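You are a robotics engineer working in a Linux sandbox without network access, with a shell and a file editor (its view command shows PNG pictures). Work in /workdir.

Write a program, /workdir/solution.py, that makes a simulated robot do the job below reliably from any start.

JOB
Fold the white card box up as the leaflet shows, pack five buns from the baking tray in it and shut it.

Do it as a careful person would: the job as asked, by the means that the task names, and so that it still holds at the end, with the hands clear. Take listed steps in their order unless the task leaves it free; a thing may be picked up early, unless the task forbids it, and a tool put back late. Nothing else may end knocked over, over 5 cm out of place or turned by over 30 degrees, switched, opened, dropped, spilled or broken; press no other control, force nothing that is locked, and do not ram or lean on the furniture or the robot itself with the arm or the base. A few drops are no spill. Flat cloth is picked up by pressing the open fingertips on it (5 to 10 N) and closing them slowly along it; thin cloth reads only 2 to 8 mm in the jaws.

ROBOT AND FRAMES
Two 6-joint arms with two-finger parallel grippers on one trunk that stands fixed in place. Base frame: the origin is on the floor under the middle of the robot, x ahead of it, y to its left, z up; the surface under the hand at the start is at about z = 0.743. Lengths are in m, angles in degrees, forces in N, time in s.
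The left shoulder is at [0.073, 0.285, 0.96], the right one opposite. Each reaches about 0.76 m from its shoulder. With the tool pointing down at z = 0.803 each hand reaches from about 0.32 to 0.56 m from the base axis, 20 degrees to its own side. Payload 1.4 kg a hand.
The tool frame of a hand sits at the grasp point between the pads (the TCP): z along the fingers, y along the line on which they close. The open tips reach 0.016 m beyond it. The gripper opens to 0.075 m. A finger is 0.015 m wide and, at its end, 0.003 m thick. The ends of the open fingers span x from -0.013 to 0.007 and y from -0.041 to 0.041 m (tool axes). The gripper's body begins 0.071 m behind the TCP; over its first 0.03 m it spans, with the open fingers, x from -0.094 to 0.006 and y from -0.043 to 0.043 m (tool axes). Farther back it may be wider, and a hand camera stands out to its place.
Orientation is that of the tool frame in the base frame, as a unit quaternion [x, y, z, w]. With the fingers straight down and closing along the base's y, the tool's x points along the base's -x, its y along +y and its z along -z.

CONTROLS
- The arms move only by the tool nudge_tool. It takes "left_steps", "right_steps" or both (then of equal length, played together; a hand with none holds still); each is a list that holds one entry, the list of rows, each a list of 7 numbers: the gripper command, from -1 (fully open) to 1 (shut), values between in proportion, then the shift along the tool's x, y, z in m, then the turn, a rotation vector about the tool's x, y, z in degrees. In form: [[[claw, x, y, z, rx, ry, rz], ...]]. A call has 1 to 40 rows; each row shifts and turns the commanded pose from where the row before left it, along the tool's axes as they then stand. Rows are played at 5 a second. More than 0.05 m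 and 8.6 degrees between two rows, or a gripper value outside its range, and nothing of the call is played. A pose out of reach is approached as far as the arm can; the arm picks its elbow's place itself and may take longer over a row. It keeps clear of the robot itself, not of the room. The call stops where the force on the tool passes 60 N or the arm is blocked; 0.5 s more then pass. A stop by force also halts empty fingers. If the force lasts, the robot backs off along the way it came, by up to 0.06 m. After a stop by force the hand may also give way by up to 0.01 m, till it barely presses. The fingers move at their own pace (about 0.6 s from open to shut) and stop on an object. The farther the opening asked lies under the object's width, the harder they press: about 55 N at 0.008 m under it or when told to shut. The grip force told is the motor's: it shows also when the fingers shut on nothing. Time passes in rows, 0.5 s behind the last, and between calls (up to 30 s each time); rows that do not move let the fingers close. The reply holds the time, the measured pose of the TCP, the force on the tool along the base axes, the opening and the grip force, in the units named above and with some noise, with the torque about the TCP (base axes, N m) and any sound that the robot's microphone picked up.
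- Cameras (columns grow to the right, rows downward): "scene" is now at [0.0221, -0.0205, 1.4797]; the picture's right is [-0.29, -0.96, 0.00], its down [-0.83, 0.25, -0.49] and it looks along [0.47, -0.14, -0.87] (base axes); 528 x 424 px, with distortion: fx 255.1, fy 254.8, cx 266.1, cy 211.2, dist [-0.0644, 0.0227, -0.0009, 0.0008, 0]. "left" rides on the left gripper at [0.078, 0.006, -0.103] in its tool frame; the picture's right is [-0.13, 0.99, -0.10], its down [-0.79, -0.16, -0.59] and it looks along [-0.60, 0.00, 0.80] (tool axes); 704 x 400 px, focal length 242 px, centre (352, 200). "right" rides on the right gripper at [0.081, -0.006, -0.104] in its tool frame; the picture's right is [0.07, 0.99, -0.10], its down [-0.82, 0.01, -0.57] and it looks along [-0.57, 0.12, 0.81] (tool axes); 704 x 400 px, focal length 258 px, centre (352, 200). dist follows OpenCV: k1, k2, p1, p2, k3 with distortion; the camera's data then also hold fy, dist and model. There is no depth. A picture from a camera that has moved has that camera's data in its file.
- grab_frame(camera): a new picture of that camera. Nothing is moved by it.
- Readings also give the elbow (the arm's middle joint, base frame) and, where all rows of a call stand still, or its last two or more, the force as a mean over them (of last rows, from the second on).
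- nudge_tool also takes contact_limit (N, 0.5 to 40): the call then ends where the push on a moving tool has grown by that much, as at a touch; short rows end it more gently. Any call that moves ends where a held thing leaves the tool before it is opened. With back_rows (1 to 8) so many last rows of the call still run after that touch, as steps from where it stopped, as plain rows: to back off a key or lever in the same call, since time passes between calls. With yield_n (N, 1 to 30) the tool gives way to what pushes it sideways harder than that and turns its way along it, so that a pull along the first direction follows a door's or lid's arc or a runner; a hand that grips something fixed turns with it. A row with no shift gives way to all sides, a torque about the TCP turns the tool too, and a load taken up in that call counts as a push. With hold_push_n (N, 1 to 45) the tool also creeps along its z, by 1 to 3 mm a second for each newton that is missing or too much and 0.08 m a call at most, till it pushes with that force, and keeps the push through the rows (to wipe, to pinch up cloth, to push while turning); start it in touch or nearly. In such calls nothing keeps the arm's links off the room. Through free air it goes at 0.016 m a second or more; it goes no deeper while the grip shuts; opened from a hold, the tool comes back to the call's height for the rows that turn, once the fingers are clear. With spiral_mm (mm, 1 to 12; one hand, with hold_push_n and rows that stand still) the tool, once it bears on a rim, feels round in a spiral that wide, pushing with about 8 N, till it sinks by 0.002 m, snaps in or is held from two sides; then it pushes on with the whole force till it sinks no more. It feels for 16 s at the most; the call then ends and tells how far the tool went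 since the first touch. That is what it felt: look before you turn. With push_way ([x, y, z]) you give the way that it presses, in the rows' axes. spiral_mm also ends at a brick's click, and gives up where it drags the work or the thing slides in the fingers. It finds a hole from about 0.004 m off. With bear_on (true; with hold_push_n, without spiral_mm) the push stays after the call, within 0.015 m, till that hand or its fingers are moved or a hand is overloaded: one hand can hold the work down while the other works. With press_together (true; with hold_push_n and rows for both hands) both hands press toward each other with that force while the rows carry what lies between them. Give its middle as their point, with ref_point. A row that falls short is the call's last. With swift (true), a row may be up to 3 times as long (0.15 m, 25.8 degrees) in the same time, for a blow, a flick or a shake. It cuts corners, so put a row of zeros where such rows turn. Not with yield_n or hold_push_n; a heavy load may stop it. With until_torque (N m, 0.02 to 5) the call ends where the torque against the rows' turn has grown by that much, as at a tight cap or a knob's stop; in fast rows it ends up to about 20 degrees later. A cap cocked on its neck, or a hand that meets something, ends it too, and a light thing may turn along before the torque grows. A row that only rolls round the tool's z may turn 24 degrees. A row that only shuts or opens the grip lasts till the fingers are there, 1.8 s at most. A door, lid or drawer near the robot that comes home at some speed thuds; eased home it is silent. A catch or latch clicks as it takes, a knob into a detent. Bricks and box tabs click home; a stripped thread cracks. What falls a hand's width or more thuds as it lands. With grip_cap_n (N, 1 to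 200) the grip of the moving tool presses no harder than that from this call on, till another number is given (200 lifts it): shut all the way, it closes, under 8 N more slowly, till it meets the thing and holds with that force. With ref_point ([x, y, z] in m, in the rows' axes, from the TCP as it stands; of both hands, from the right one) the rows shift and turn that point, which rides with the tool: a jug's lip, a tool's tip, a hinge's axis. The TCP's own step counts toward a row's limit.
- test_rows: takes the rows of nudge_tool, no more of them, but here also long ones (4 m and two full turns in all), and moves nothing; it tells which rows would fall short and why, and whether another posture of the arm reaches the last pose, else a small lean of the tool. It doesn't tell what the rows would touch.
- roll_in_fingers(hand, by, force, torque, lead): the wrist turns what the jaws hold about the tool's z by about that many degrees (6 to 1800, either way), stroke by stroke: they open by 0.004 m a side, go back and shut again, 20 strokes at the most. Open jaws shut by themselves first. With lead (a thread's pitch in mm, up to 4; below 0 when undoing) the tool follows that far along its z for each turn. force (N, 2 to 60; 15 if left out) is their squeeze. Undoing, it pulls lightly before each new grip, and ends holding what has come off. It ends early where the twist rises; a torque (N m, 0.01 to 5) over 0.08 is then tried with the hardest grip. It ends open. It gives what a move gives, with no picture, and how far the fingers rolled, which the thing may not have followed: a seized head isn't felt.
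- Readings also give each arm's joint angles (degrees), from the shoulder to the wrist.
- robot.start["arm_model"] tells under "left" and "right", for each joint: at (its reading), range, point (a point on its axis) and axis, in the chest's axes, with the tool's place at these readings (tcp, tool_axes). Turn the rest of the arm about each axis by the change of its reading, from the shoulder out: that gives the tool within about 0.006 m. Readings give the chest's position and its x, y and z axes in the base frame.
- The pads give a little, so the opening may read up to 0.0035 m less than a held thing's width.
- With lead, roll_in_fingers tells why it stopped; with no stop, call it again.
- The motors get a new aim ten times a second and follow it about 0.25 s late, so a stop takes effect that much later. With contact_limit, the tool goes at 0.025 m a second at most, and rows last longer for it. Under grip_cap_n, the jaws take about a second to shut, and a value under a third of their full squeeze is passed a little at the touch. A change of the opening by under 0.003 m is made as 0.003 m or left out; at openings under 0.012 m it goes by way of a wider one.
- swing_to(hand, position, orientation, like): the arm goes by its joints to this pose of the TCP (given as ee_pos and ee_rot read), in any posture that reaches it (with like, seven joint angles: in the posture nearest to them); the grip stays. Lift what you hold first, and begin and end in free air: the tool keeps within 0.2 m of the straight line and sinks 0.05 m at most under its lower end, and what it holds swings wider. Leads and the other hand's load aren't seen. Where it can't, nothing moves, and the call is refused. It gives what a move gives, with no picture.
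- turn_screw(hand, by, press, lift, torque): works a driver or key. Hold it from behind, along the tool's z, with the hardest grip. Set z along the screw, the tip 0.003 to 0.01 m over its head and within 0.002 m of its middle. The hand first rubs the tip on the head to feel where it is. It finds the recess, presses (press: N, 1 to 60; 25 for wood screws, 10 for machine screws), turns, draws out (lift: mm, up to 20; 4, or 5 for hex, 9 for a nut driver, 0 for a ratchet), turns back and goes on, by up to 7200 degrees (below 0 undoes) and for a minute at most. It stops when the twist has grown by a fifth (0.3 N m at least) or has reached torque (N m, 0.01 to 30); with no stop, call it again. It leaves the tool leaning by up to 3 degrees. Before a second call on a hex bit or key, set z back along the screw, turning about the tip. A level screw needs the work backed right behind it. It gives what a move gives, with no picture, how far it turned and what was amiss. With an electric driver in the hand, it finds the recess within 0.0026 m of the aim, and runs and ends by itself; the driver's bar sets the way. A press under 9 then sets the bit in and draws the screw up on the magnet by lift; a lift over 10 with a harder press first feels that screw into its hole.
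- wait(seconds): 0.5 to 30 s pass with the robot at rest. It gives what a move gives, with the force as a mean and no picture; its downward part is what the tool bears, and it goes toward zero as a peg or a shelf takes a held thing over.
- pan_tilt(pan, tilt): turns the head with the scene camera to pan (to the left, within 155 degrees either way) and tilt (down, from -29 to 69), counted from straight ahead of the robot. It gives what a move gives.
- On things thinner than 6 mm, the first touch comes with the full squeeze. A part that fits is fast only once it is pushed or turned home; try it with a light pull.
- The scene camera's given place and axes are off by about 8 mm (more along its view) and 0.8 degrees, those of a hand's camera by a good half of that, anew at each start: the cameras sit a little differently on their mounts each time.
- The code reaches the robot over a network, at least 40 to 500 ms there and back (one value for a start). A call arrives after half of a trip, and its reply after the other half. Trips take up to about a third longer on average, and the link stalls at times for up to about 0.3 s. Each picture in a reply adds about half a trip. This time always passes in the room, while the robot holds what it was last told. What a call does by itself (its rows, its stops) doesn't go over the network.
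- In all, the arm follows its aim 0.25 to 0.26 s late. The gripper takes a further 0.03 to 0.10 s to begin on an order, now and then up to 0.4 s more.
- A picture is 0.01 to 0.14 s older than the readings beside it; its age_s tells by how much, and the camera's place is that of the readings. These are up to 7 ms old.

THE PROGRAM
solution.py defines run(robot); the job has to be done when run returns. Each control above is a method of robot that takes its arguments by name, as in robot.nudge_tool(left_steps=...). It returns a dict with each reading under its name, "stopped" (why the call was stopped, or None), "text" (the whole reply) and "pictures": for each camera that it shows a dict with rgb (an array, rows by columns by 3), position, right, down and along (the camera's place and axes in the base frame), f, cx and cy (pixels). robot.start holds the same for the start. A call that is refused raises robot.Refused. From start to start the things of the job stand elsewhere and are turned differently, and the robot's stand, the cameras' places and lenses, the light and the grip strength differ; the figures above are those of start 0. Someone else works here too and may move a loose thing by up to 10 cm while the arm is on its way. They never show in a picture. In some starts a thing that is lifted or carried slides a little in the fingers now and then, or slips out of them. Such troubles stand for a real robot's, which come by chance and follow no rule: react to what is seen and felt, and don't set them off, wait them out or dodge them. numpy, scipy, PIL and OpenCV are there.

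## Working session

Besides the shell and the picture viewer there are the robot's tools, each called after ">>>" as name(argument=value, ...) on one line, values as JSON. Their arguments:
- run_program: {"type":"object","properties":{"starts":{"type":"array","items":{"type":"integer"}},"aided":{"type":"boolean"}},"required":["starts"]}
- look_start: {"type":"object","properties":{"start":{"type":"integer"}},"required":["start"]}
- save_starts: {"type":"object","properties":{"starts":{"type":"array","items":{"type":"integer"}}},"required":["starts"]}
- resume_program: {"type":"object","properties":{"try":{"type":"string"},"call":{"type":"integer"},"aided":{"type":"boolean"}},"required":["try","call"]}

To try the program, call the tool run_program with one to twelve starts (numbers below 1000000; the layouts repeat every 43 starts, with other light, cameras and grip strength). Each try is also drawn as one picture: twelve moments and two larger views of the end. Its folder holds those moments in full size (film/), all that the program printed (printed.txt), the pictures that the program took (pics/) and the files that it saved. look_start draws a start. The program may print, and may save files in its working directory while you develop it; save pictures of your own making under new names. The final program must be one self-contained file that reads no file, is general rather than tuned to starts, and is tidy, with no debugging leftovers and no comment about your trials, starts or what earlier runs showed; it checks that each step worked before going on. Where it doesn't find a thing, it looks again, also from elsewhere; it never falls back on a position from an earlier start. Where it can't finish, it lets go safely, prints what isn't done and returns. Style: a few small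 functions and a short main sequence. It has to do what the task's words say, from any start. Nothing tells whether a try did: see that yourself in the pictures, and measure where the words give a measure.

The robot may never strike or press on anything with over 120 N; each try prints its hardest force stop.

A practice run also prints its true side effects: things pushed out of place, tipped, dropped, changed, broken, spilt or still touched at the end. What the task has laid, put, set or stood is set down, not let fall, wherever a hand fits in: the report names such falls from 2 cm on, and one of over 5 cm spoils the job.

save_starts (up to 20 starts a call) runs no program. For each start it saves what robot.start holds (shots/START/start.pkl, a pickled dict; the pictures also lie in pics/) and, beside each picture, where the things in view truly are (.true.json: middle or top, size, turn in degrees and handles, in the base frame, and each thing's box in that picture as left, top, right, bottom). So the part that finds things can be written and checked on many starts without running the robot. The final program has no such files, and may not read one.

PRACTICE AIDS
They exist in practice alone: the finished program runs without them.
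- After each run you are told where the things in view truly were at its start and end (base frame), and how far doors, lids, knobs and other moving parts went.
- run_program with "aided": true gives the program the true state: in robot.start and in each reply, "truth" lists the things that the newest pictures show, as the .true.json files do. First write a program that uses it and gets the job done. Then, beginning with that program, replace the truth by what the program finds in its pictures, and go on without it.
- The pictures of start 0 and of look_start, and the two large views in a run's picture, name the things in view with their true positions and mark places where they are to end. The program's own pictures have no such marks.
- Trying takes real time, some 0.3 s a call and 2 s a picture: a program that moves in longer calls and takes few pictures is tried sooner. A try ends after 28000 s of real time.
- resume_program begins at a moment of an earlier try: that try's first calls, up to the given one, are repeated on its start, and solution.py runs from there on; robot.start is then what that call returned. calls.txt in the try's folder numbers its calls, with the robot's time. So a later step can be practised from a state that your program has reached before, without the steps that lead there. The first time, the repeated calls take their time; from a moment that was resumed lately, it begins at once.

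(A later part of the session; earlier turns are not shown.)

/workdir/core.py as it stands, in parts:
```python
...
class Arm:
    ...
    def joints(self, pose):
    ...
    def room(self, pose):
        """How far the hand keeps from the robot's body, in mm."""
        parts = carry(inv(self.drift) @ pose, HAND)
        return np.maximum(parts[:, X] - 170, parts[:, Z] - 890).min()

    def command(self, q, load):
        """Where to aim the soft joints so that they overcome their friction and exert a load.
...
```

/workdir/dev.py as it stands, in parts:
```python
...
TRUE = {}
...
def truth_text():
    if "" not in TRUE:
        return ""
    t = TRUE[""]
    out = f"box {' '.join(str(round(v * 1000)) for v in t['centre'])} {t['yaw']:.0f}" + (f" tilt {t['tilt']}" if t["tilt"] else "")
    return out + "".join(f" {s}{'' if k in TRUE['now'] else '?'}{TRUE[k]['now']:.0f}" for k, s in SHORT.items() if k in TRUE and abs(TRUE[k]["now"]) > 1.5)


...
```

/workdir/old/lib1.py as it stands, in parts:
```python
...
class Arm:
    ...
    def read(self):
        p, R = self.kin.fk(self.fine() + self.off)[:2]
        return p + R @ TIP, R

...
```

```bash
cd /workdir && sed -n 10,32p runs/073_start7/notes.txt | cut -c1-200; echo; grep -n "def lever" -A32 runs/073_start7/solution.py 2>/dev/null | head -60; ls runs/073_start7 runs/074_start7
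```

```text
## 1 calibrate_the_left_arm call 17 box 414 245 733 -1
19 35s l [-110   16   22] err [ 1  1 -1  0  0  0] w 75.0/75 |
    approach 0.90 pose err [-2.9 -1.4  0.3 -0.2] off [-0.  -0.1 -0.1  0.5 -0.1 -0. ]
22 38s l [-121   17   -4] err [-10   2  -3   0   2   0] w 74.5/75 |
24 39s l [-119   17   -4] err [-11   2  -3   0   3   0] w 65.8/52 | 413 245 733 -1
26 41s l [-117   17    2] err [-10   2  -2   0   2   0] w 65.1/52 | Ls13
28 43s l [-112   17    7] err [-6  2 -2  0  1  0] w 63.9/52 | Ls26
30 44s l [-104   17   15] err [0 2 1 0 1 0] w 62.3/52 | Ls37
32 46s l [-100   17   19] err [1 1 2 0 0 1] w 60.5/40 | Ls47
34 47s l [-100   17   19] err [0 2 2 0 0 1] w 60.5/40 |
36 53s l [-109   16   22] err [2 1 2 0 0 0] w 74.7/75 | Ls23
38 55s l [-111   86   97] err [2 1 2 0 0 0] w 74.7/75 |
    look 0.97 pose err [-3.2  0.9  0.3 -0.1] off [-0.  -0.  -0.   0.1 -0.  -0. ]
41 58s l [-110   14   25] err [-3 -1  0  0  0  0] w 74.7/75 |
    approach 0.96 pose err [-2.8 -1.3  0.3 -0.2] off [-0.  -0.1 -0.   0.4 -0.  -0. ]
44 61s l [-116   16   -2] err [-9  1 -2  0  2  0] w 74.5/75 |
46 62s l [-112   15   -1] err [-9  0 -2  0  2  0] w 67.4/40 | Ls24
48 64s l [-103   16    9] err [-1  1  1  0  1  0] w 61.2/40 | Ls44
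50 65s l [-101   16   13] err [-2  1  1  0  1  0] w 53.8/40 | 414 245 733 -1 Ls57
52 67s l [-97  16  16] err [-4  1  2  0  2  0] w 49.9/40 | 415 245 733 -1 Ls67
54 68s l [-97  16  16] err [-5  1  3  0  2  0] w 49.9/40 |
56 74s l [-106   14   18] err [ 1 -1 -1  0  1 -1] w 75.0/75 | Ls36
58 76s l [-104   14   95] err [ 4 -1  0  0  0 -1] w 75.0/75 |

190:    def levers(self, q):
191-        """How a degree of each joint changes the hand's frame."""
192-        return np.array([self.forward(q + nudge) - self.forward(q - nudge) for nudge in np.eye(6) / 2])[:, :3]
193-
194-    def needed_push(self, most):
195-        """The force that would bring the hand to its aim against what now holds it back."""
196-        levers = self.levers(self.joints(self.aim))[..., 3]
197-        push = self.load[:, 3] + np.linalg.solve(levers.T / STIFFNESS @ levers + np.eye(3), (self.aim - self.pose())[:3, 3])
198-        return push / max(1, norm(push) / most)
199-
200-    def ease(self, poses):
201-        """Degrees by which the joints stay clear of their ends, and of a stretched elbow, over these poses."""
202-        q = np.array([self.joints(pose) - self.offsets for pose in poses])
203-        return min((q - self.limits[:, 0]).min(), (self.limits[:, 1] - q).min(), (q[:, 2].min() - 35) / 2)
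204-
205-    def handiest(self, poses, ways, plenty=8):
206-        """The first of these turns of the hand in which it takes all the poses with ease."""
207-        return max(ways, key=lambda way: min(plenty, self.ease([pose @ way for pose in poses])))
208-
209-    def room(self, pose):
210-        """How far the hand keeps from the robot's body, in mm."""
211-        parts = carry(inv(self.drift) @ pose, HAND)
212-        return np.maximum(parts[:, X] - 170, parts[:, Z] - 890).min()
213-
214-    def command(self, q, load):
215-        """Where to aim the soft joints so that they overcome their friction and exert a load.
216-        Where that aim would lie in the robot's body, the push is slanted a little outward."""
217-        levers = self.levers(q)
218-        for slant in np.linspace(0, 0.2, 11):
219-            beyond = np.tensordot(levers, load - np.outer([slant, 0, 0], load[Z])) / STIFFNESS
220-            pose = self.forward(q - self.offsets + self.lag + beyond / max(1, norm(beyond @ levers[..., 3]) / 165))
221-            if self.room(pose) > 0:
222-                break
--
676:def lever(arm, box, name, along, way, goal):
677-    """One stroke: plant a tip inside the crease, catch the panel's edge with the other finger and tilt."""
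678-    start = box.angles[name]
679-    overhang = max(carry(inv(box.crease(name)), box.corners(part))[:, Y].max() for part in carried_by(name) if "ear" not in part)
680-    inside = min(67 - overhang, 32 if name == "inner wall" else depth(name) - 3)
681-    shut = 40 if start < 30 else max(2 + inside * sin(goal) / sin(goal - 32), inside * cos(32) + depth(name) * cos(goal - 32))
682-    stages = BITE if start < 8 else BEND
683-
684-    def hand(tilt, width):
685-        return stance(box.crease(name) @ shift(along, -inside, 1.5), tilt, width) @ way
686-
687-    def move(tilt, press, width, claw, rows=1):
688-        return arm.to(hand(tilt, width), claw, (0, 0, -press), (0, -way[Y, Y] * width / 2, 0), rows=rows)
689-
690-    tilt, press, grip = stages[0]
691-    approach(arm, box, shift(z=25) @ hand(tilt, OPEN))
692-    arm.to(shift(z=8) @ hand(tilt, OPEN)).to(hand(tilt, OPEN), step=4)
693-    move(tilt, press, OPEN, OPEN).go(grip)
694-    for tilt, press, grip in stages:
695-        move(tilt, press, min(67, arm.opening()), 52 if grip > 10 else shut, rows=3).go(grip)
696-    move(tilt, press, arm.opening(), shut, rows=3).go(grip)
697-    width = arm.opening()
698-    move(tilt, press, width, shut, rows=14)
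699-    for part in (0.25, 0.5, 0.75, 1):
700-        opened = width + (OPEN - width) * min(1, 1.5 * part)
701-        move(tilt * (1 - 0.8 * part), press, opened, opened)
runs/073_start7:
calls.txt
film
film.png
log.pkl
notes.txt
pics
printed.txt
solution.py
table.pkl

runs/074_start7:
calls.txt
film
film.png
log.pkl
notes.txt
pics
printed.txt
solution.py
table.pkl
```

```bash
cd /workdir && grep -n "BITE\|BEND" runs/073_start7/solution.py; sed -n 702,722p runs/073_start7/solution.py; for s in 7 0 8; do python3 strokes.py 073_start$s | cut -c1-200 | head -32; done
```

```text
672:BITE = [(-2.5, 45, 22), (7, 45, 22), (16, 42, 22), (24, 30, 13), (32, 22, 9)]
673:BEND = [(0, 25, 8), (14, 25, 8), (24, 25, 8), (32, 22, 8)]
682:    stages = BITE if start < 8 else BEND
    arm.to().to(shift(z=15) @ arm.aim).to().go(grip)


def crease(arm, box, name, along, goal, enough):
    """Lever a panel up to `goal` degrees, stroke by stroke, till it springs back no further than `enough`."""
    for _ in range(9):
        if box.angles[name] > enough:
            return
        spot = box.crease(name) @ shift(along, -25, 1.5)
        poses = [stance(spot, -3, OPEN), stance(spot, 0, OPEN) @ shift(z=80), stance(spot, 32, OPEN), stance(spot, 32, 20)]
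        lever(arm, box, name, along, arm.handiest(poses, [way @ turn(Y, -5) @ shift(-15) for way in leans(0, 10, -10, 20, -20)]), goal)
        box.angles[name] = 0.57 * min(goal, 45 + 2.5 * box.angles[name])
        look(arm, box, carried_by(name) if "side" in name and box.angles[name] > 65 else [name])
    raise Failed(f"the {name} would not fold")


def slide(arm, box, goal):
    """Take the box by a raised side and slide it to the goal."""
    if box.is_at(goal, 15):
        return
    holds = [inv(box.pose) @ box.panel(name) @ shift(along, 32) @ turn(X, -90) @ turn(X, (90 - box.angles[name]) / 2) @ way
## 0 fetch_the_blank call 6 box 414 245 733 -1
## 1 calibrate_the_left_arm call 17 box 414 245 733 -1
19 Ls 74/0(10) 66/0(11) 65/13(10) 64/26(6) 62/37(0) 60/47(-1) 60/47(0) -> 23
41 Ls 74/23(9) 67/24(9) 61/44(1) 54/57(2) 50/67(4) 50/67(5) 75/36(-1) -> 36
61 Ls 75/36(9) 65/38(9) 57/61(1) 49/80(-1) 39/98(-2) 18/124(-5) 75/71(-2) -> 71
88 Ls 75/71(8) 56/77(3) 44/111(-4) 34/135(-4) 31/138(-1) 31/138(0) 75/81(-2) -> 81
108 Rs 74/0(-3) 62/0(-1) 61/13(-1) 60/25(-3) 59/35(-4) 58/44(-2) 58/45(-1) -> 21
130 Rs 75/21(-2) 68/22(-2) 65/39(-7) 61/54(-10) 57/65(-9) 57/66(-7) 75/36(-1) -> 36
150 Rs 75/36(-2) 65/37(-1) 58/60(-7) 51/77(-9) 30/108(-14) 19/125(-10) 75/72(-2) -> 72 70
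170 Rs 75/72(-2) 50/88(-10) 44/122(-9) 36/136(-13) 32/139(-10) 32/139(-10) 75/82(-2) -> 82
## 2 raise_the_sides call 188 box 413 232 733 1 Ls81 Rs82
## 3 calibrate_the_right_arm call 199 box 413 232 733 1 Ls?81 Rs?82
## 4 fold_the_ears call 249 box 420 232 733 -2 Ls82 Rs82 LF84 RF82 LB86 RB87
251 iw 75/0+0(0) 63/0+0(-2) 62/6+6(-4) 61/12+11(-5) 60/18+15(-4) 59/28+17(-4) 59/28+17(-4) -> 11 14
273 iw 75/11+3(0) 64/11+3(-3) 60/23+10(-3) 57/30+15(-2) 54/37+17(-1) 54/38+17(1) 74/17+4(1) -> 17 14
293 iw 74/17+4(0) 62/18+4(-3) 59/30+11(-4) 57/40+16(-5) 54/51+16(-5) 53/52+15(-4) 75/27+5(0) -> 27 31
313 iw 75/27+5(1) 64/28+4(-1) 57/44+9(-2) 50/58+12(-2) 44/71+10(1) 44/73+10(4) 75/40+6(2) -> 40
333 iw 75/40+6(-1) 54/52+8(-8) 38/77+16(-12) 28/97+28(-10) 18/129+27(-9) 18/129+26(-6) 75/73+12(-2) -> 73 84
353 fw 75/-3(1) 62/-3(-3) 60/9(-2) 60/18(-3) 59/27(-3) 58/36(-2) 58/37(-2) -> 16
375 fw 75/16(1) 66/17(-1) 63/33(-3) 60/45(-2) 55/53(-1) 55/54(1) 75/27(2) -> 27
## 5 crease_the_front call 393 box 420 235 733 -2 Ls82 Rs82 LF83 RF82 LB85 RB87 fw27 wt?12 iw74
!! FAILED the tabs did not click home ['lock_the_front:982']
406 fw 75/26(-4) 75/26(2) 75/32(4) 75/43(5) 75/53(7) 75/60(9) 75/79(5) -> 52 69
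!! FAILED the tabs did not click home ['lock_the_front:982']
491 iw 74/65+43(-2) 74/63+43(-2) 74/62+43(-5) 74/60+43(-9) 74/59+43(-10) 74/58+43(-8) 74/57+44(-7) -> 69 84
!! FAILED the tabs did not click home ['lock_the_front:982']
572 fw 75/79(-10) 75/91(-14) 74/91(-12) 74/91(-9) 74/91(-7) 74/91(-5) 74/91(-3) -> 52 67
!! FAILED the tabs did not click home ['lock_the_front:982']
## 6 lock_the_front call 722 box 395 216 733 -23 Ls82 Rs?82 LF84 RF?82 LB85 RB87 fw?52 wt?43 iw?62
## 0 fetch_the_blank call 20 box 408 191 745 -9
## 1 calibrate_the_left_arm call 31 box 408 191 745 -9
33 Ls 74/0(9) 65/0(9) 64/13(9) 51/13(0) 50/13(0) 38/13(-5) 38/13(0) -> 13
55 Ls 74/13(9) 65/13(10) 65/14(9) 50/4(0) 52/4(2) 40/4(-4) 40/4(1) -> 4
77 Ls 75/4(9) 65/5(10) 64/16(10) 63/28(6) 62/39(1) 53/45(6) 45/41(14) -> 15
99 Ls 75/15(9) 66/16(9) 59/34(3) 51/43(8) 45/48(14) 45/49(16) 75/23(-3) -> 23
119 Ls 75/23(8) 65/24(9) 56/44(4) 43/51(13) 43/60(18) 43/60(18) 75/30(1) -> 30
139 Ls 75/30(7) 60/42(6) 40/80(-5) 15/113(-2) 12/122(9) 12/123(10) 75/71(1) -> 71
166 Ls 75/71(7) 60/74(4) 43/113(-4) 24/135(4) 23/134(12) 23/134(13) 75/79(1) -> 79
186 Ls 75/79(8) 51/85(1) 33/125(2) 22/123(16) 21/127(20) 21/127(20) 75/79(-1) -> 79
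206 Ls 75/79(7) 54/81(3) 31/123(3) 21/118(18) 21/124(22) 21/125(22) 75/79(0) -> 79
226 Ls 75/79(7) 59/79(5) 29/121(1) 22/118(19) 22/124(22) 22/124(22) 75/79(1) -> 79
246 Ls 75/79(7) 59/79(4) 38/118(-3) 22/131(11) 22/132(17) 22/132(17) 75/79(0) -> 79
266 Ls 74/79(8) 59/79(5) 41/119(-4) 24/136(6) 23/135(12) 23/135(12) 75/80(0) -> 80
286 Ls 75/80(8) 56/80(4) 37/118(-1) 22/130(12) 22/131(18) 22/130(18) 75/80(1) -> 80
306 Ls 75/80(7) 60/80(5) 38/117(-2) 22/132(11) 21/133(17) 21/132(17) 75/80(0) -> 80
326 Ls 75/80(7) 57/80(3) 36/120(0) 22/127(13) 22/129(18) 22/129(18) 75/80(1) -> 80
!! FAILED the left side would not fold ['raise_the_sides:946', 'crease:715']
364 Ls 75/80(9) 60/80(6) 38/118(-2) 22/129(12) 22/130(18) 22/130(18) 75/80(0) -> 80
384 Ls 75/80(8) 54/82(2) 31/128(2) 21/126(16) 20/128(19) 20/128(20) 75/80(2) -> 80
404 Ls 75/80(7) 60/80(4) 42/121(-6) 32/135(0) 22/135(11) 22/135(14) 75/80(-1) -> 80
424 Ls 75/80(8) 59/80(4) 32/123(0) 22/119(18) 21/124(21) 21/124(21) 75/80(-1) -> 80
444 Ls 75/80(7) 57/80(3) 29/120(3) 22/118(19) 21/124(21) 21/124(21) 75/80(2) -> 80
464 Ls 75/80(8) 57/80(4) 36/125(-2) 22/132(12) 22/132(17) 22/132(17) 75/80(2) -> 80
484 Ls 75/80(9) 60/80(4) 38/120(-3) 22/129(12) 22/130(18) 22/130(18) 75/80(1) -> 80
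504 Ls 75/80(6) 60/80(4) 43/122(-6) 31/136(0) 22/136(11) 22/136(15) 75/81(0) -> 81
524 Ls 75/81(8) 59/81(6) 41/112(-2) 24/131(9) 23/131(16) 23/131(16) 75/81(-1) -> 81
!! FAILED the left side would not fold ['raise_the_sides:946', 'crease:715']
569 Ls 75/81(7) 54/83(2) 38/129(-3) 22/135(9) 22/135(15) 22/135(15) 75/81(-2) -> 81
589 Ls 75/81(7) 55/81(1) 35/128(-2) 23/125(13) 22/127(17) 22/127(17) 75/81(-2) -> 81
609 Ls 75/81(9) 57/80(5) 40/122(-3) 31/136(2) 23/135(11) 23/135(14) 75/81(1) -> 81
629 Ls 75/81(8) 57/81(4) 42/123(-5) 25/136(5) 22/135(13) 22/135(14) 75/81(1) -> 81
## 0 fetch_the_blank call 13 box 424 227 743 9
## 1 calibrate_the_left_arm call 24 box 424 227 743 9
26 Ls 74/0(9) 64/0(10) 64/13(10) 63/25(8) 55/33(5) 38/12(3) 38/12(10) -> 12 17
50 Ls 75/12(7) 67/13(8) 65/32(2) 63/46(-1) 52/52(5) 45/48(15) 75/22(1) -> 22
72 Ls 75/22(8) 64/23(8) 60/43(3) 53/55(5) 43/59(13) 43/60(16) 75/28(-1) -> 28
92 Ls 75/28(12) 62/32(10) 55/55(6) 46/69(9) 39/81(14) 39/82(17) 75/45(-2) -> 45
112 Ls 75/45(11) 60/50(10) 26/102(-3) 17/118(11) 16/125(16) 16/125(17) 75/72(-4) -> 72
139 Ls 75/72(10) 56/76(6) 40/111(-1) 31/133(2) 22/135(10) 22/135(14) 75/79(-3) -> 79
159 Rs 74/0(-7) 70/0(-2) 69/16(-1) 51/8(-6) 51/8(3) 39/8(-1) 39/8(1) -> 8
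181 Rs 75/8(-3) 70/9(-2) 66/27(-2) 62/39(-3) 52/41(-2) 39/19(-3) 74/19(0) -> 19
201 Rs 75/19(-1) 67/20(0) 62/40(-3) 56/53(-1) 44/51(0) 44/52(4) 74/23(0) -> 23
221 Rs 74/23(-2) 66/24(-1) 59/45(-3) 54/59(-2) 44/60(0) 42/59(2) 75/28(2) -> 28
241 Rs 75/28(-3) 68/29(-2) 61/50(-6) 54/65(-7) 40/64(-3) 40/65(2) 74/34(-1) -> 34
261 Rs 74/34(-2) 59/48(-5) 40/85(-14) 25/114(-15) 15/122(-4) 14/124(-1) 75/71(0) -> 71
281 Rs 75/71(-1) 61/72(-4) 46/104(-12) 27/135(-8) 22/134(-1) 22/134(0) 75/79(0) -> 79
301 Rs 75/79(-2) 48/90(-10) 41/122(-9) 26/136(-7) 23/135(-1) 23/135(-1) 75/80(0) -> 80
321 Rs 75/80(-2) 60/80(-4) 44/117(-12) 23/136(-7) 22/135(-4) 22/135(-4) 75/80(1) -> 80
!! FAILED the right side would not fold ['raise_the_sides:947', 'crease:715']
!! FAILED the left arm has no room for its work ['raise_the_sides:945', 'slide:725', 'go:269', 'fail:154']
!! FAILED the left arm has no room for its work ['raise_the_sides:945', 'slide:725', 'go:269', 'fail:154']
!! FAILED the left arm has no room for its work ['raise_the_sides:945', 'slide:725', 'go:269', 'fail:154']
## 2 raise_the_sides call 408 box 316 242 743 -5 Ls78 Rs80
```

```bash
cd /workdir && cat strokes.py; cat off.py | head -40; sed -n 28,34p runs/074_start7/calls.txt | cut -c1-400
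```

```text
# one line per lever stroke: width/angle(lateral error) per stage
import sys,pickle,re,numpy as np
exec(open('off.py').read())
run=sys.argv[1];lo,hi=(int(sys.argv[2]),int(sys.argv[3])) if len(sys.argv)>2 else (0,99999)
cur=None;ang={}
for line in open(f'runs/{run}/notes.txt'):
    w=line.split()
    if w[0].isdigit(): n=int(w[0])
    if w[0].isdigit() and '|' in line:
        for k,v in re.findall(r' ([A-Za-z]{2,3})(-?\d+)',line.split('|')[1]): ang[k]=int(v)
    if not lo<=n<=hi: continue
    if w[0]=='approach': cur=[];a0=dict(ang);n0=n
    elif w[0].isdigit() and cur is not None and 'err' in line:
        e=[int(v) for v in re.search(r'err \[(.*?)\]',line)[1].split()]
        cur.append((float(re.search(r' w ([\d.]+)',line)[1]),dict(ang),e))
    elif w[0]=='look' and cur:
        ks=['Ls','Rs','fw','iw','fl','Lw','Rw']
        k=max(ks,key=lambda k:max(c[1].get(k,0) for c in cur)-min([c[1].get(k,0) for c in cur]+[a0.get(k,0)]))
        ax,sg={'Ls':(0,-1),'Rs':(0,1),'fw':(1,-1),'iw':(1,-1),'fl':(1,1),'Lw':(0,-1),'Rw':(0,1)}[k]
        print(n0,k,*[f"{c[0]:.0f}/{c[1].get(k,0)}{'+%d'%c[1].get('wt',0) if k=='iw' else ''}({sg*c[2][ax]})" for c in cur[:7]],'->',cur[-1][1].get(k,0),*re.findall(k+r' (-?\d+)/',line));cur=None
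    elif w[0] in('##','!!'): print(line.strip()[:150])
import pickle,sys,time,types
exec(''.join(open(f+'.py').read() for f in 'core see fold buns job dev'.split()))
def frames(run):
    log=pickle.load(open(f'runs/{run}/log.pkl','rb'))
    for l in log:
        if l['call']=='grab_frame':
            st=pickle.loads(l['state'])
            TRUE.clear();TRUE.update(st['true'])
            cam=list(l['pictures'])[0]
            arm=None
            if cam!='scene':
                arm=Arm(types.SimpleNamespace(start=st['start']),cam)
                arm.state=st[cam]
            yield st,cam,arm,l['pictures'][cam]
def overlay(view,box,scale=2):
    im=cv2.resize(view.rgb[...,::-1],None,fx=scale,fy=scale,interpolation=cv2.INTER_CUBIC)
    view.card=view.cardness(box)
    px,ac,sight,like=view.profiles(box,np.linspace(-2,2,9))
    for p,a,s,l in zip(px,ac,sight,like.max(1)):
        if s: cv2.circle(im,tuple(np.int32(np.round(((p+.5)*scale-.5)*16))),20,(0,200,0) if l>.08 else (0,0,255),-1,cv2.LINE_AA,4)
    return im
def restore(st,arm):
    box=Box(np.eye(4));box.__dict__.update(st['box']);box.angles=dict(box.angles)
    if arm: arm.__dict__.update(arm.state)
    return box
def tile(ims,cols=2):
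    h,w=max(i.shape[0] for i in ims),max(i.shape[1] for i in ims)
    ims=[np.pad(i,((0,h-i.shape[0]),(0,w-i.shape[1]),(0,0))) for i in ims];ims+=[ims[0]*0]*(-len(ims)%cols)
    cv2.imwrite('v/a.png',np.vstack([np.hstack(ims[i:i+cols]) for i in range(0,len(ims),cols)]))
28 42.8 s nudge_tool
29 42.9 s test_rows
30 44.0 s nudge_tool
31 44.1 s test_rows
32 45.6 s nudge_tool
33 45.7 s test_rows
34 47.3 s nudge_tool
```

```bash
cd /workdir && cat > forces.py <<'E'
import sys,pickle,numpy as np
exec(open('off.py').read())
log=pickle.load(open(f'runs/{sys.argv[1]}/log.pkl','rb'))
for l in log:
    st=pickle.loads(l['state']);n=st['n']
    if l['call']=='nudge_tool' and any(int(a)<=n<=int(b) for a,b in zip(sys.argv[2::2],sys.argv[3::2])):
        TRUE.clear();TRUE.update(st['true'])
        print(n,'w',round(l['left_gripper_width']*1000,1),'g',l['left_grasp_force'],'F',l['left_force'],'want',-st['left']['load'][:,3],'q',np.round(l['left_joint angles']).astype(int),truth_text()[4:60])
E
python3 forces.py 073_start0 33 50 186 204; python3 forces.py 073_start7 88 106 170 186;  python3 forces.py 074_start7 22 33
```

```text
33 w 74.6 g 0.0 F [1.2, 0.3, 1.0] want [0 0 0] q [ 10  13   0 140  26  94  94] 408 191 745 -9
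36 w 73.9 g 0.1 F [-5.3, 0.5, 43.3] want [-0. -0. 45.] q [ 10  19   0 142  20  95  94] 408 191 744 -9
38 w 65.3 g 21.9 F [-6.5, -0.5, 40.5] want [-0. -0. 45.] q [ 10  19   0 141  21  95  94] 408 191 744 -9
40 w 64.4 g 17.8 F [-1.9, 0.1, 38.6] want [-0. -0. 45.] q [ 10  25   0 130  35  95  94] 408 191 744 -9 Ls13
42 w 50.8 g 0.1 F [-1.4, 1.0, 37.7] want [-0. -0. 42.] q [  9  33   0 119  46  94  94] 408 191 744 -9
44 w 50.5 g 0.0 F [-2.0, 0.9, 28.5] want [-0. -0. 30.] q [  9  40   0 107  59  93  93] 408 191 744 -9
46 w 38.3 g 0.0 F [-2.9, 0.5, 20.2] want [-0. -0. 22.] q [ 9 48  0 96 68 93 92] 407 191 744 -9
48 w 38.0 g 0.0 F [-3.7, 2.1, 22.2] want [-0. -0. 22.] q [ 9 49  0 94 70 93 92] 407 191 744 -9
50 w 74.6 g 0.1 F [-1.4, 0.5, 0.4] want [0 0 0] q [ 10  21   0 130  37  94  94] 407 191 744 -9
186 w 74.9 g 0.0 F [0.0, 0.2, 1.2] want [0 0 0] q [  6  16   0 135  30  94  96] 403 224 745 -2 Ls79
189 w 74.9 g 0.1 F [0.6, 0.1, 25.2] want [-0. -0. 25.] q [  5  22   0 135  26  95  96] 403 224 744 -2 Ls79
191 w 50.8 g 0.8 F [0.0, 1.4, 22.6] want [-0. -0. 25.] q [  5  23   0 133  26  94  96] 401 224 744 -2 Ls85
193 w 33.3 g 3.8 F [-0.8, -0.9, 19.3] want [-0. -0. 25.] q [  4  35   0 114  48  93  95] 401 224 744 -2 Ls125
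195 w 21.5 g 1.0 F [-4.2, 0.7, 20.9] want [-0. -0. 25.] q [  4  45   0 100  64  92  94] 402 224 744 -2 Ls123
197 w 20.8 g 0.0 F [-6.5, -0.6, 18.0] want [-0. -0. 22.] q [ 4 55  0 88 76 92 93] 402 224 744 -2 Ls127
199 w 20.8 g 0.1 F [-4.2, 0.1, 18.5] want [-0. -0. 22.] q [ 4 55  0 87 76 92 93] 402 224 744 -2 Ls127
201 w 74.9 g 0.0 F [0.4, 1.2, -1.0] want [0 0 0] q [  5  23   0 126  39  93  95] 403 224 745 -2 Ls79
203 w 74.9 g 0.1 F [-1.5, 0.5, -0.2] want [0 0 0] q [ 18  16   0 115  58  92 108] 403 224 745 -2 Ls79
88 w 75.0 g 0.0 F [1.0, 1.4, -0.2] want [0 0 0] q [  6  19   0 134  28  96  97] 410 231 733 1 Ls71
91 w 75.0 g 0.1 F [-0.2, -1.3, 22.3] want [-0. -0. 25.] q [  7  24   0 135  23  97  97] 410 231 733 1 Ls71
93 w 56.1 g 0.6 F [2.0, 0.2, 21.9] want [-0. -0. 25.] q [  7  25   0 134  23  97  97] 410 231 733 1 Ls77
95 w 43.7 g 8.7 F [-1.6, 0.4, 24.6] want [-0. -0. 25.] q [  5  36   0 116  44  96  96] 410 231 733 1 Ls111
97 w 34.3 g 6.4 F [-0.7, 1.0, 24.4] want [-0. -0. 25.] q [  5  45   0 100  59  95  95] 410 231 733 1 Ls135
99 w 30.8 g 6.5 F [-1.7, 0.2, 21.2] want [-0. -0. 22.] q [ 4 54  0 88 71 94 94] 410 231 733 1 Ls138 LF-7 LB-7
101 w 30.6 g 5.5 F [-1.0, -0.3, 22.1] want [-0. -0. 22.] q [ 4 54  0 88 71 94 94] 410 231 733 1 Ls138 LF-8 LB-8
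103 w 75.0 g 0.0 F [-0.1, 0.1, -0.6] want [0 0 0] q [  6  26   0 126  36  96  97] 410 231 733 1 Ls81
105 w 75.0 g 0.0 F [2.1, 0.2, -0.3] want [0 0 0] q [ 24   7   0 130  52  94 114] 410 231 733 1 Ls81
170 w 75.0 g 0.1 F [0.6, -0.9, 0.9] want [0 0 0] q [  7  50   0  82  49  87 -83] 413 232 733 1 Ls81 Rs72
173 w 75.0 g 0.0 F [-0.1, -0.7, 26.0] want [-0. -0. 25.] q [  8  51   0  85  44  87 -82] 413 232 733 1 Ls81 Rs72
175 w 50.1 g 5.3 F [1.9, -1.3, 25.1] want [-0. -0. 25.] q [  8  50   0  87  45  87 -82] 413 232 733 1 Ls81 Rs88
177 w 43.7 g 7.4 F [0.1, -0.3, 26.6] want [-0. -0. 25.] q [  9  38   0 111  19  89 -80] 413 232 733 1 Ls81 Rs122
179 w 36.1 g 9.2 F [1.4, -1.1, 25.6] want [-0. -0. 25.] q [ 10  34   0 124   1  91 -80] 413 232 733 1 Ls81 Rs136 RF-3 RB-3
181 w 32.2 g 7.2 F [-0.7, -1.1, 23.1] want [-0. -0. 22.] q [ 11  32   0 133 -15  93 -80] 413 232 733 1 Ls81 Rs139 RF-9 RB-9
183 w 32.0 g 5.7 F [-2.6, -0.5, 23.1] want [-0. -0. 22.] q [ 11  32   0 134 -16  93 -80] 413 232 733 1 Ls81 Rs139 RF-10 RB-10
185 w 75.0 g 0.0 F [0.6, 0.6, -0.5] want [0 0 0] q [  8  44   0  94  36  88 -82] 413 232 733 1 Ls81 Rs82
22 w 74.3 g 0.1 F [4.3, -0.7, 42.1] want [-0. -0. 44.] q [  4  19   0 146  14  97  93] 414 245 733 -1
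24 w 67.4 g 10.1 F [-5.1, 1.1, 40.7] want [-7.5  0.1 44. ] q [  4  20   0 145  15  97  93] 412 245 733 -1
26 w 60.7 g 13.5 F [-7.5, 1.1, 38.3] want [-7.5  0.1 44. ] q [  4  22   0 141  20  97  93] 412 245 733 -1 Ls4
28 w 60.0 g 14.9 F [-8.9, 0.8, 42.3] want [-7.5  0.1 44. ] q [  3  27   0 131  33  97  92] 413 245 733 -1 Ls15
30 w 59.1 g 10.6 F [-10.1, 0.0, 41.0] want [-7.5  0.1 44. ] q [  3  33   0 121  44  97  92] 413 245 733 -1 Ls25
32 w 54.1 g 0.2 F [-0.2, -0.7, 1.0] want [-7.5  0.1 44. ] q [  3  39   0 111  61  95  91] 422 245 733 0 Ls11
```

```bash
cd /workdir && cat > t21.py <<'E'
import sys,pickle,numpy as np
exec(open('off.py').read())
for run in sys.argv[1:]:
    log=pickle.load(open(f'runs/{run}/log.pkl','rb'))
    out=[]
    for l in log:
        if l['call']!='nudge_tool': continue
        st=pickle.loads(l['state']);n=st['n']
        a=Arm(types.SimpleNamespace(start=st['start']),'left');a.__dict__.update(st['left']);a.reply=l
        if norm(a.load)<1: continue
        c=a.command(a.joints(a.aim),a.load)
        d=a.joints(c)-(a.joints(a.aim)-a.offsets)
        out.append((bool(l['stopped']),abs(d).max(),n,d,a.joints(c),(c-a.aim)[:3,3],a.room(c)))
    out.sort(key=lambda o:o[:2],reverse=True)
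    print(run,a.limits.T.tolist() if run==sys.argv[1] else '')
    for o in out[:1]+[o for o in out if not o[0]][:2]: print('  ',o[0],o[2],*o[3:6],round(o[6]))
E
python3 t21.py 074_start7 074_start10 074_start20 074_start28 074_start8 073_start0
```

```text
074_start7 [[-148.0, -88.0, 2.0, -88.0, 2.0, -118.0], [173.0, 118.0, 175.0, 88.0, 178.0, 118.0]]
   True 98 [ -0.4   7.6   0.6 -30.2   6.6   5.5] [  2.8  48.2 109.1  25.6 102.4  98.3] [ 95.8  24.5 -74.4] 191
   False 63 [ -0.4   7.6   1.3 -21.4   6.9   4.1] [  3.   41.3 120.   23.  102.9  97.2] [ 53.1  27.1 -58.3] 149
   False 96 [ -0.4   7.6   1.3 -21.4   6.9   4.1] [  3.1  41.4 120.   23.  103.   97.2] [ 53.1  27.3 -58.5] 149
074_start10 
   True 104 [  1.3   8.4   1.  -34.3 -10.5   7.2] [ -1.6  56.8  95.2  24.6 104.6  64.6] [116.3 -36.1 -99.5] 233
   False 102 [  1.3   8.5   1.7 -26.9  -8.    5.9] [ -4.1  50.1 105.3  21.7 103.   58.9] [ 82.  -25.3 -81.8] 200
   False 67 [  1.3   8.4   1.8 -26.1  -8.1   5.9] [ -5.   49.1 106.9  21.4 102.9  57.5] [ 79.6 -26.2 -80.5] 193
074_start20 
   True 267 [  0.1   7.5   0.5 -30.6   5.    5.9] [ -3.7  47.5 109.9  25.7 103.5  92.2] [ 89.9  28.4 -71.3] 186
   False 265 [  0.1   7.5   1.2 -21.9   5.7   4.5] [ -4.   40.7 120.8  23.  103.9  90.3] [ 46.7  28.3 -55.4] 143
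   False 232 [  0.1   7.5   1.2 -21.7   5.8   4.4] [ -4.   40.5 121.1  23.1 104.   90.5] [ 45.8  28.8 -55.4] 142
074_start28 
   False 240 [ -1.8  10.3   2.5 -29.2  15.9  -7.1] [ 12.2  68.4  75.1  36.2  77.1 -50.1] [  84.    45.5 -117.4] 261
   False 240 [ -1.8  10.3   2.5 -29.2  15.9  -7.1] [ 12.2  68.4  75.1  36.2  77.1 -50.1] [  84.    45.5 -117.4] 261
   False 238 [ -1.8  10.6   2.7 -29.1  15.6  -7.2] [ 12.6  67.5  76.6  35.8  76.6 -49.7] [  81.6   44.7 -119.1] 255
074_start8 
   True 49 [ -0.8   8.7   1.1 -33.9  10.5   6.5] [  5.1  60.8  88.6  45.2  99.4 109.9] [  72.8   41.2 -107.7] 221
   False 82 [ -0.9   9.2   1.9 -27.1  11.    5.5] [  6.1  54.8  98.7  41.3 101.1 111.6] [ 40.1  45.8 -92.9] 192
   False 47 [ -0.9   9.    1.8 -27.   10.7   5.5] [  6.1  53.4 100.6  40.8 101.  110.8] [ 41.4  44.  -89.6] 187
073_start0 
   True 1276 [  0.1   7.5   2.9 -15.1  10.5  -3.8] [  3.4  60.8  86.5  40.1  73.7 -26.7] [  6.5  30.5 -79.3] 179
   False 152 [ -0.1   4.7   0.9 -16.5   3.1   2.7] [ 9.2 58.2 87.7 56.4 96.3 95.3] [ 38.8   1.9 -61.1] 177
   False 150 [ -0.1   4.7   0.9 -16.3   3.    2.7] [ 9.2 57.8 88.2 56.4 96.3 95.3] [ 38.    2.  -60.7] 175
```

```bash
cd /workdir && python3 strokes.py 073_start0 640 3000 | cut -c1-200 | grep -v "Rs 75/[78]" | head -60
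```

```text
649 Rs 74/0(-5) 64/0(-3) 63/14(-4) 51/2(-11) 51/2(-5) 39/2(-8) 39/2(-3) -> 2 10
671 Rs 75/2(0) 65/3(-1) 52/5(-6) 39/5(-8) 38/5(-3) 38/5(-3) 75/5(0) -> 5
691 Rs 74/5(-5) 64/5(-3) 63/19(-4) 55/30(-2) 54/39(3) 49/44(3) 46/40(3) -> 17 20
713 Rs 75/17(0) 62/18(0) 56/36(-1) 45/42(3) 44/50(8) 44/50(7) 75/23(-2) -> 23
733 Rs 75/23(-1) 68/23(-1) 58/42(-4) 48/52(0) 41/59(2) 41/59(4) 75/32(-1) -> 32
753 Rs 75/32(0) 63/37(-1) 44/77(-12) 21/112(-15) 13/121(-2) 13/122(1) 75/70(0) -> 70
!! FAILED the right side would not fold ['raise_the_sides:947', 'crease:715']
## 2 raise_the_sides call 918 box 385 227 745 -3 Ls80 Rs80
## 3 calibrate_the_right_arm call 929 box 385 227 745 -3 Ls?80 Rs?80
## 4 fold_the_ears call 988 box 416 229 745 -5 Ls81 Rs80 LF83 RF82 LB87 RB?87
990 iw 75/0+0(-3) 66/0+0(-3) 66/6+6(-6) 54/11+11(-2) 54/15+16(4) 49/15+22(6) 49/15+22(8) -> 2 5
1012 iw 75/2+6(0) 63/2+6(-3) 62/7+12(-3) 55/12+18(-1) 54/16+23(3) 49/17+28(6) 49/18+28(8) -> 4 11
1034 iw 75/4+9(1) 63/4+9(-1) 56/12+19(0) 50/16+25(5) 48/22+28(8) 48/23+27(9) 75/8+9(4) -> 8 14
1054 iw 75/8+9(0) 64/8+9(-2) 58/17+19(-3) 50/22+24(2) 45/29+26(8) 45/31+25(10) 75/13+10(2) -> 13 18
1074 iw 75/13+10(1) 60/15+12(-3) 41/37+34(-10) 41/37+45(-4) 40/37+52(-3) 40/37+52(-3) 75/18+27(0) -> 18 44
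1094 iw 75/18+27(1) 35/32+47(-14) 23/29+75(-3) 14/28+87(4) 13/28+95(7) 13/28+95(7) 75/19+54(4) -> 19 74
1114 iw 75/19+54(1) 59/19+54(-3) 35/23+68(-11) 16/23+93(-2) 14/25+99(6) 14/25+99(7) 75/19+57(2) -> 19 75
1134 iw 75/19+57(1) 57/19+57(-5) 31/24+78(-12) 20/22+103(-3) 12/22+103(6) 12/22+104(9) 75/19+60(2) -> 19 77
1154 iw 75/19+60(0) 56/19+60(-5) 30/21+82(-12) 18/23+111(-2) 14/21+110(6) 14/21+110(7) 75/19+64(1) -> 19 82
!! FAILED the inner wall would not fold ['crease_the_front:970', 'crease:715']
1192 fw 75/-3(-3) 60/-3(-4) 56/10(-5) 56/20(-5) 53/28(-3) 50/37(0) 47/36(3) -> 14 17
1214 fw 75/14(-3) 61/19(-4) 54/36(-2) 49/47(1) 44/54(4) 44/54(6) 75/24(1) -> 24 27
## 5 crease_the_front call 1232 box 418 232 745 -6 Ls81 Rs79 LF83 RF80 LB87 RB86 fw24 wt?64 iw19
1245 iw 74/19+64(-4) 74/19+64(0) 75/19+64(4) 75/19+64(7) 75/19+64(7) 75/19+64(8) 75/19+64(8) -> 98 89
## 6 lock_the_front call 1305 box 396 205 744 -27 Ls89 Rs89 LF?83 RF?90 LB87 RB86 fw?90 wt?81 iw?98
1314 fl 75/0(1) 65/0(0) 64/14(-1) 62/28(-3) 51/9(1) 39/9(2) 39/9(6) -> 9 13
1336 fl 75/9(0) 69/10(1) 64/33(-2) 55/48(1) 40/47(9) 40/48(15) 75/24(2) -> 24
1356 fl 75/24(0) 64/25(1) 57/46(0) 46/61(5) 40/68(12) 40/68(14) 75/37(3) -> 37
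1376 fl 75/37(2) 54/60(-4) 48/81(-4) 48/89(-2) 48/94(-1) 48/94(-1) 75/53(0) -> 53
1396 Ls 74/89(5) 66/89(4) 52/89(13) 52/89(9) 52/89(8) 40/89(10) 40/89(6) -> 89
1418 Ls 74/89(5) 66/89(3) 53/89(12) 52/89(8) 52/89(8) 40/89(10) 40/89(6) -> 89
1440 Ls 74/89(5) 65/89(2) 52/89(10) 52/89(6) 51/89(5) 39/89(8) 39/89(4) -> 89
1462 Ls 73/89(6) 66/89(2) 52/89(10) 52/89(7) 52/89(5) 39/89(9) 39/89(4) -> 89
1484 Ls 74/89(5) 65/89(4) 52/89(12) 52/89(8) 52/89(7) 41/89(10) 41/89(6) -> 89
1506 Ls 74/89(5) 65/89(4) 52/89(11) 51/89(7) 51/89(6) 39/89(9) 39/89(5) -> 89
1528 Ls 75/89(4) 65/89(4) 52/89(11) 51/89(7) 51/89(7) 40/89(9) 40/89(5) -> 89
1550 Ls 74/89(6) 66/89(3) 53/89(11) 52/89(8) 52/89(6) 40/89(10) 40/89(5) -> 89
1572 Ls 75/89(4) 64/89(4) 52/89(11) 52/89(7) 52/89(5) 40/89(9) 40/89(5) -> 89
!! FAILED the right lid wing would not fold ['fold_the_wings_and_the_flap:990', 'crease:715']
1619 Ls 74/89(6) 66/89(3) 53/89(12) 52/89(8) 52/89(7) 40/89(10) 40/89(6) -> 89
1641 Ls 74/89(5) 66/89(3) 53/89(11) 52/89(7) 52/89(6) 40/89(9) 40/89(5) -> 89
1663 Ls 74/89(5) 65/89(4) 52/89(13) 51/89(9) 51/89(7) 39/89(11) 39/89(6) -> 89
1685 Ls 75/89(4) 65/89(3) 52/89(11) 52/89(7) 51/89(5) 39/89(9) 39/89(4) -> 89
1707 Ls 74/89(5) 65/89(4) 52/89(11) 52/89(8) 52/89(7) 39/89(10) 39/89(5) -> 89
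1729 Ls 74/89(5) 65/89(3) 52/89(11) 52/89(7) 52/89(6) 39/89(10) 39/89(5) -> 89
1751 Ls 74/89(5) 65/89(4) 52/89(11) 52/89(7) 51/89(6) 39/89(10) 39/89(5) -> 89
1773 Ls 74/89(3) 64/89(3) 59/89(6) 52/89(10) 51/89(4) 39/89(9) 39/89(4) -> 89
1795 Ls 74/89(4) 65/89(2) 52/89(10) 52/89(7) 51/89(5) 39/89(9) 39/89(5) -> 89
!! FAILED the right lid wing would not fold ['fold_the_wings_and_the_flap:990', 'crease:715']
1842 Ls 74/89(5) 64/89(1) 52/89(9) 52/89(5) 51/89(5) 39/89(7) 39/89(3) -> 89
1864 Ls 74/89(3) 64/89(2) 52/89(9) 52/89(6) 51/89(4) 39/89(8) 39/89(4) -> 89
1886 Ls 75/89(4) 65/89(3) 53/89(11) 52/89(7) 52/89(6) 40/89(9) 40/89(5) -> 89
1908 Ls 74/89(5) 66/89(4) 52/89(12) 52/89(8) 52/89(7) 40/89(10) 40/89(6) -> 89
1930 Rw 75/0(-4) 65/0(-4) 64/14(-6) 51/14(-13) 51/14(-6) 39/14(-10) 39/14(-5) -> 14
1952 Ls 75/89(4) 65/89(3) 52/89(11) 51/89(7) 51/89(5) 39/89(9) 39/89(5) -> 89
1974 Ls 74/89(4) 64/89(3) 52/89(11) 51/89(7) 51/89(5) 40/89(8) 40/89(5) -> 89
1996 Ls 74/89(5) 65/89(4) 52/89(12) 52/89(8) 52/89(7) 40/89(10) 40/89(6) -> 89
2018 Ls 75/89(5) 66/89(5) 52/89(13) 52/89(9) 52/89(7) 40/89(11) 40/89(7) -> 89
!! FAILED the right lid wing would not fold ['fold_the_wings_and_the_flap:990', 'crease:715']
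2065 Ls 74/90(5) 65/90(2) 52/90(11) 52/90(7) 51/90(6) 39/90(9) 39/90(4) -> 90
```

```bash
cd /workdir && awk '$1>=402 && $1<=480 && $1 ~ /^[0-9]+$/ || 0' runs/074_start28/notes.txt | cut -c1-130; sed -n '/^## 3/,$p' runs/074_start28/notes.txt | cut -c1-170
```

```text
402 542s l [ 6 35 95] err [-1 -1  0  0  0  0] w 74.9/75 |
405 547s l [115  45  26] err [4 0 3 0 0 0] w 74.9/75 |
408 551s l [106  44 -11] err [ -6  -1 -10   0   1   1] w 73.6/75 |
410 553s l [104  43 -11] err [-4 -2 -9  0  1  1] w 61.1/52 | 423 228 745 -6
412 555s l [102  43  -9] err [-3 -2 -9  0  0  1] w 60.8/52 | Rs5
414 557s l [101  42  -3] err [-4 -3 -8 -1  0  1] w 60.2/52 | Rs15
416 559s l [101  42   6] err [-2 -3 -3 -1  0  1] w 59.5/52 | Rs25
418 561s l [98 42  9] err [-3 -3 -4 -1  0  0] w 53.4/52 | 422 228 745 -6 Rs11
420 564s l [91 43  9] err [-6 -2 -5  0  1  0] w 40.6/40 |
422 565s l [91 42  9] err [-1 -2 -2  0  0  0] w 40.3/40 |
424 571s l [107  46  15] err [-4  1 -5  0  1  0] w 74.6/75 | 421 228 745 -6
426 574s l [103 115  92] err [-3  0 -3  0  1  0] w 74.6/75 |
429 578s l [-14  34  94] err [-2 -2 -1  0  0  0] w 74.6/75 |
432 583s l [115  46  27] err [0 1 1 0 0 0] w 74.6/75 |
435 587s l [110  45  -8] err [-5  0 -9  0  1  0] w 74.6/75 |
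437 589s l [100  44  -9] err [-11  -1  -9   0   2   0] w 60.8/40 | Rs12
439 591s l [98 45  3] err [-8  0 -5  0  2  1] w 59.2/40 | Rs30
441 594s l [96 45  9] err [-8  0 -3  0  2  1] w 57.6/40 | Rs42
443 596s l [94 45 13] err [-9  0 -3  0  2  1] w 55.7/40 | Rs53
445 598s l [94 45 13] err [-8  0 -2  0  2  1] w 55.7/40 |
447 603s l [114  46  15] err [-1  1 -4  0  1  0] w 74.9/75 | Rs27
449 606s l [107 116  92] err [-1  1 -3  0  1  0] w 74.9/75 |
452 609s l [55 40 93] err [ 2  0 -2  0  0  0] w 74.9/75 |
455 614s l [110  45  25] err [-1  0  0  0  0  0] w 74.9/75 |
458 618s l [106  44  -9] err [-5 -1 -9  0  1  0] w 74.9/75 |
460 620s l [95 46 -9] err [-12   1  -9   0   2   1] w 60.5/10 |
462 622s l [93 44  3] err [-10  -1  -5   0   2   1] w 56.3/10 | Rs47
464 624s l [93 44  8] err [-7 -1 -3  0  1  1] w 49.3/10 | 419 228 745 -6 Rs60
466 627s l [89 45 10] err [-5  0 -3 -1  1  1] w 39.7/10 | 410 229 745 -6 Rs62
468 629s l [89 43 10] err [-2 -2  0 -1  0  1] w 39.4/10 | Rs63
470 634s l [113  46  21] err [2 1 2 1 0 0] w 74.9/75 | 409 230 745 -6 Rs33
472 637s l [104 116  94] err [-1  1 -1  0  0  0] w 74.9/75 |
475 640s l [61 39 95] err [ 1 -2  0  0  0  0] w 74.9/75 |
478 644s r [ -98 -742  216] err [0 0 0 0 0 0] w 74.9/75 |
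480 646s l [62 38 93] err [0 0 0 0 0 0] w 74.9/75 |
## 3 calibrate_the_right_arm call 561 box 443 229 745 -5 Ls?79 Rs?80
563 782s r [  59 -189   -7] err [-6 -6 -8 -2  1  0] w 0.0/0 |
565 784s l [  0 151 132] err [0 1 2 0 0 0] w 74.6/75 |
    look 0.83 pose err [ 4.1  2.7 -1.   1.3] off [ 0.   0.1  0.1 -0.2 -0.2 -0. ]
568 791s l [-101 -133   31] err [-3  0 -1  0  0  0] w 2.2/0 | Ls86
570 800s l [-74 -67  33] err [-18  29 -45  -5   2  53] w 2.2/25 | 445 229 746 -5 Ls85 LF141 fw-2
572 806s l [-57 -96  79] err [ 0 -1  0  0  0  0] w 25.0/25 | 446 230 746 -6 Ls79 LF82
574 808s l [-61 -25  93] err [ 0  0 -2  0  0  0] w 74.6/75 |
577 812s l [  6 -94  96] err [-1 -1  1  0  0  0] w 74.6/75 |
    look 0.83 pose err [-1.9  2.1 -2.   1.2] off [-0.1  0.1  0.1  0.   0.4 -0.1]
580 822s l [-96 133  31] err [ 2  0 -1  0  0  0] w 1.9/0 | 445 230 746 -5 Ls84
582 831s l [-77  61  34] err [-20 -31 -44   6   1 -60] w 1.9/25 | 446 230 746 -6 tilt 1 LB152 fw-3
584 838s l [-55  94  78] err [2 1 0 0 0 0] w 25.0/25 | Ls79 LB88 fw-2
586 840s l [-54  94  95] err [3 1 0 0 0 0] w 74.9/75 |
589 844s l [ -4 169  94] err [ 2  2 -1  0  0  0] w 74.9/75 |
    look 0.82 pose err [ 2.3  1.2 -2.   1.3] off [-0.   0.   0.1  0.1 -0.3 -0. ]
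592 851s r [ -60 -190   -5] err [-2 -7 -6 -2  1  0] w 0.0/0 | 442 224 745 -7
594 853s l [ -3 167  95] err [0 0 0 0 0 0] w 74.9/75 |
    look 0.85 pose err [ 2.3  0.9 -1.   1.3] off [-0.   0.   0.1  0.1 -0.3  0. ]
597 863s l [ 93 132  30] err [-4 -1 -3  0  1  0] w 2.2/0 | 443 224 745 -7 Rs89
599 872s l [73 55 32] err [ 17 -37 -46   6   0  60] w 2.2/25 | 443 224 746 -7 Rs84 RB151
601 879s l [54 89 75] err [-2 -3 -3  0  0 -1] w 25.3/25 | 442 224 746 -7 Rs81 RB88
603 883s l [-66  80  94] err [-2 -1 -1  0  0  0] w 74.6/75 |
606 887s l [  9 -56  96] err [-2 -2  1  0  0  0] w 74.6/75 |
    look 0.82 pose err [ 0.   1.2 -2.   1. ] off [-0.   0.1  0.  -0.1  0.2 -0. ]
609 894s l [  33 -125   63] err [-64   9  31  -3  11 -16] w 0.0/0 | 447 212 745 -6 Rs80 RB87 the right forearm leant on something, up to 24 N
611 903s l [  68 -120   32] err [ -9   9 -43  -1   2 -15] w 0.0/25 | the right forearm leant on something, up to 22 N
613 907s l [  83 -108   52] err [  6  21 -23   5  -1   0] w 25.0/25 | the right forearm leant on something, up to 8 N
   TEST left hand would fall short: row 4 (row 4: the arm would meet the other arm; short by 0.013 m and 1.0 degrees; no clear posture reaches the last pose from here)
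616 910s l [ 70 -57  94] err [-1  2 -1  0  0  0] w 74.9/75 | the right forearm leant on something, up to 7 N
619 914s l [ -54 -126   93] err [-2  0 -2  0  0  0] w 74.9/75 |
!! FAILED the box is not to be seen ['fold_the_ears:997', 'fold_ear:798', 'look:573']
   TEST right hand would fall short: row 3 (row 3: the arm would meet the other arm; short by 0.034 m and 6.0 degrees; another posture of the arm reaches the last pose)
623 918s l [ -54 -126   92] err [ 0  0 -1  0  0  0] w 74.9/75 |
   TEST right hand would fall short: row 2, 3, 4, 5 (row 2: the arm would meet the other arm; short by 0.005 m and 1.0 degrees; another posture of the arm reaches the las
626 925s r [-140 -723  218] err [-1  1  2  0  0  0] w 74.9/75 | 445 210 745 -6
628 928s l [ -54 -126  141] err [ 0  0 -2  0  0  0] w 74.9/75 |
630 932s l [-223  273  214] err [-2  0 -2  0  0  0] w 74.9/75 |
```

```bash
cd /workdir && ls runs/074_start28/film; ls runs/074_start28/pics | tail -8; cat crop.py | head -30
```

```text
00_0s.png
01_27s.png
02_82s.png
03_121s.png
04_169s.png
05_233s.png
06_361s.png
07_487s.png
08_603s.png
09_697s.png
10_863s.png
11_936s.png
660_left.json
660_left.png
671_left.json
671_left.png
674_left.json
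674_left.png
685_scene.json
685_scene.png
import sys,pickle,numpy as np,cv2
r=sys.argv[1];ns=[int(a) for a in sys.argv[3:]];x0,y0,x1,y1,s,cols=map(int,sys.argv[2].split(','))
log=pickle.load(open(f'runs/{r}/log.pkl','rb'))
N={pickle.loads(l['state'])['n']:l for l in log}
ims=[]
for n in ns:
    p=list(N[n]['pictures'].values())[0]
    im=cv2.resize(np.asarray(p['rgb'])[y0:y1,x0:x1,::-1],None,fx=s,fy=s,interpolation=cv2.INTER_CUBIC)
    cv2.putText(im,str(n),(4,16),0,.5,(0,0,255));ims.append(im)
ims+=[ims[0]*0]*(-len(ims)%cols)
cv2.imwrite('v/a.png',np.vstack([np.hstack(ims[i:i+cols]) for i in range(0,len(ims),cols)]))
```

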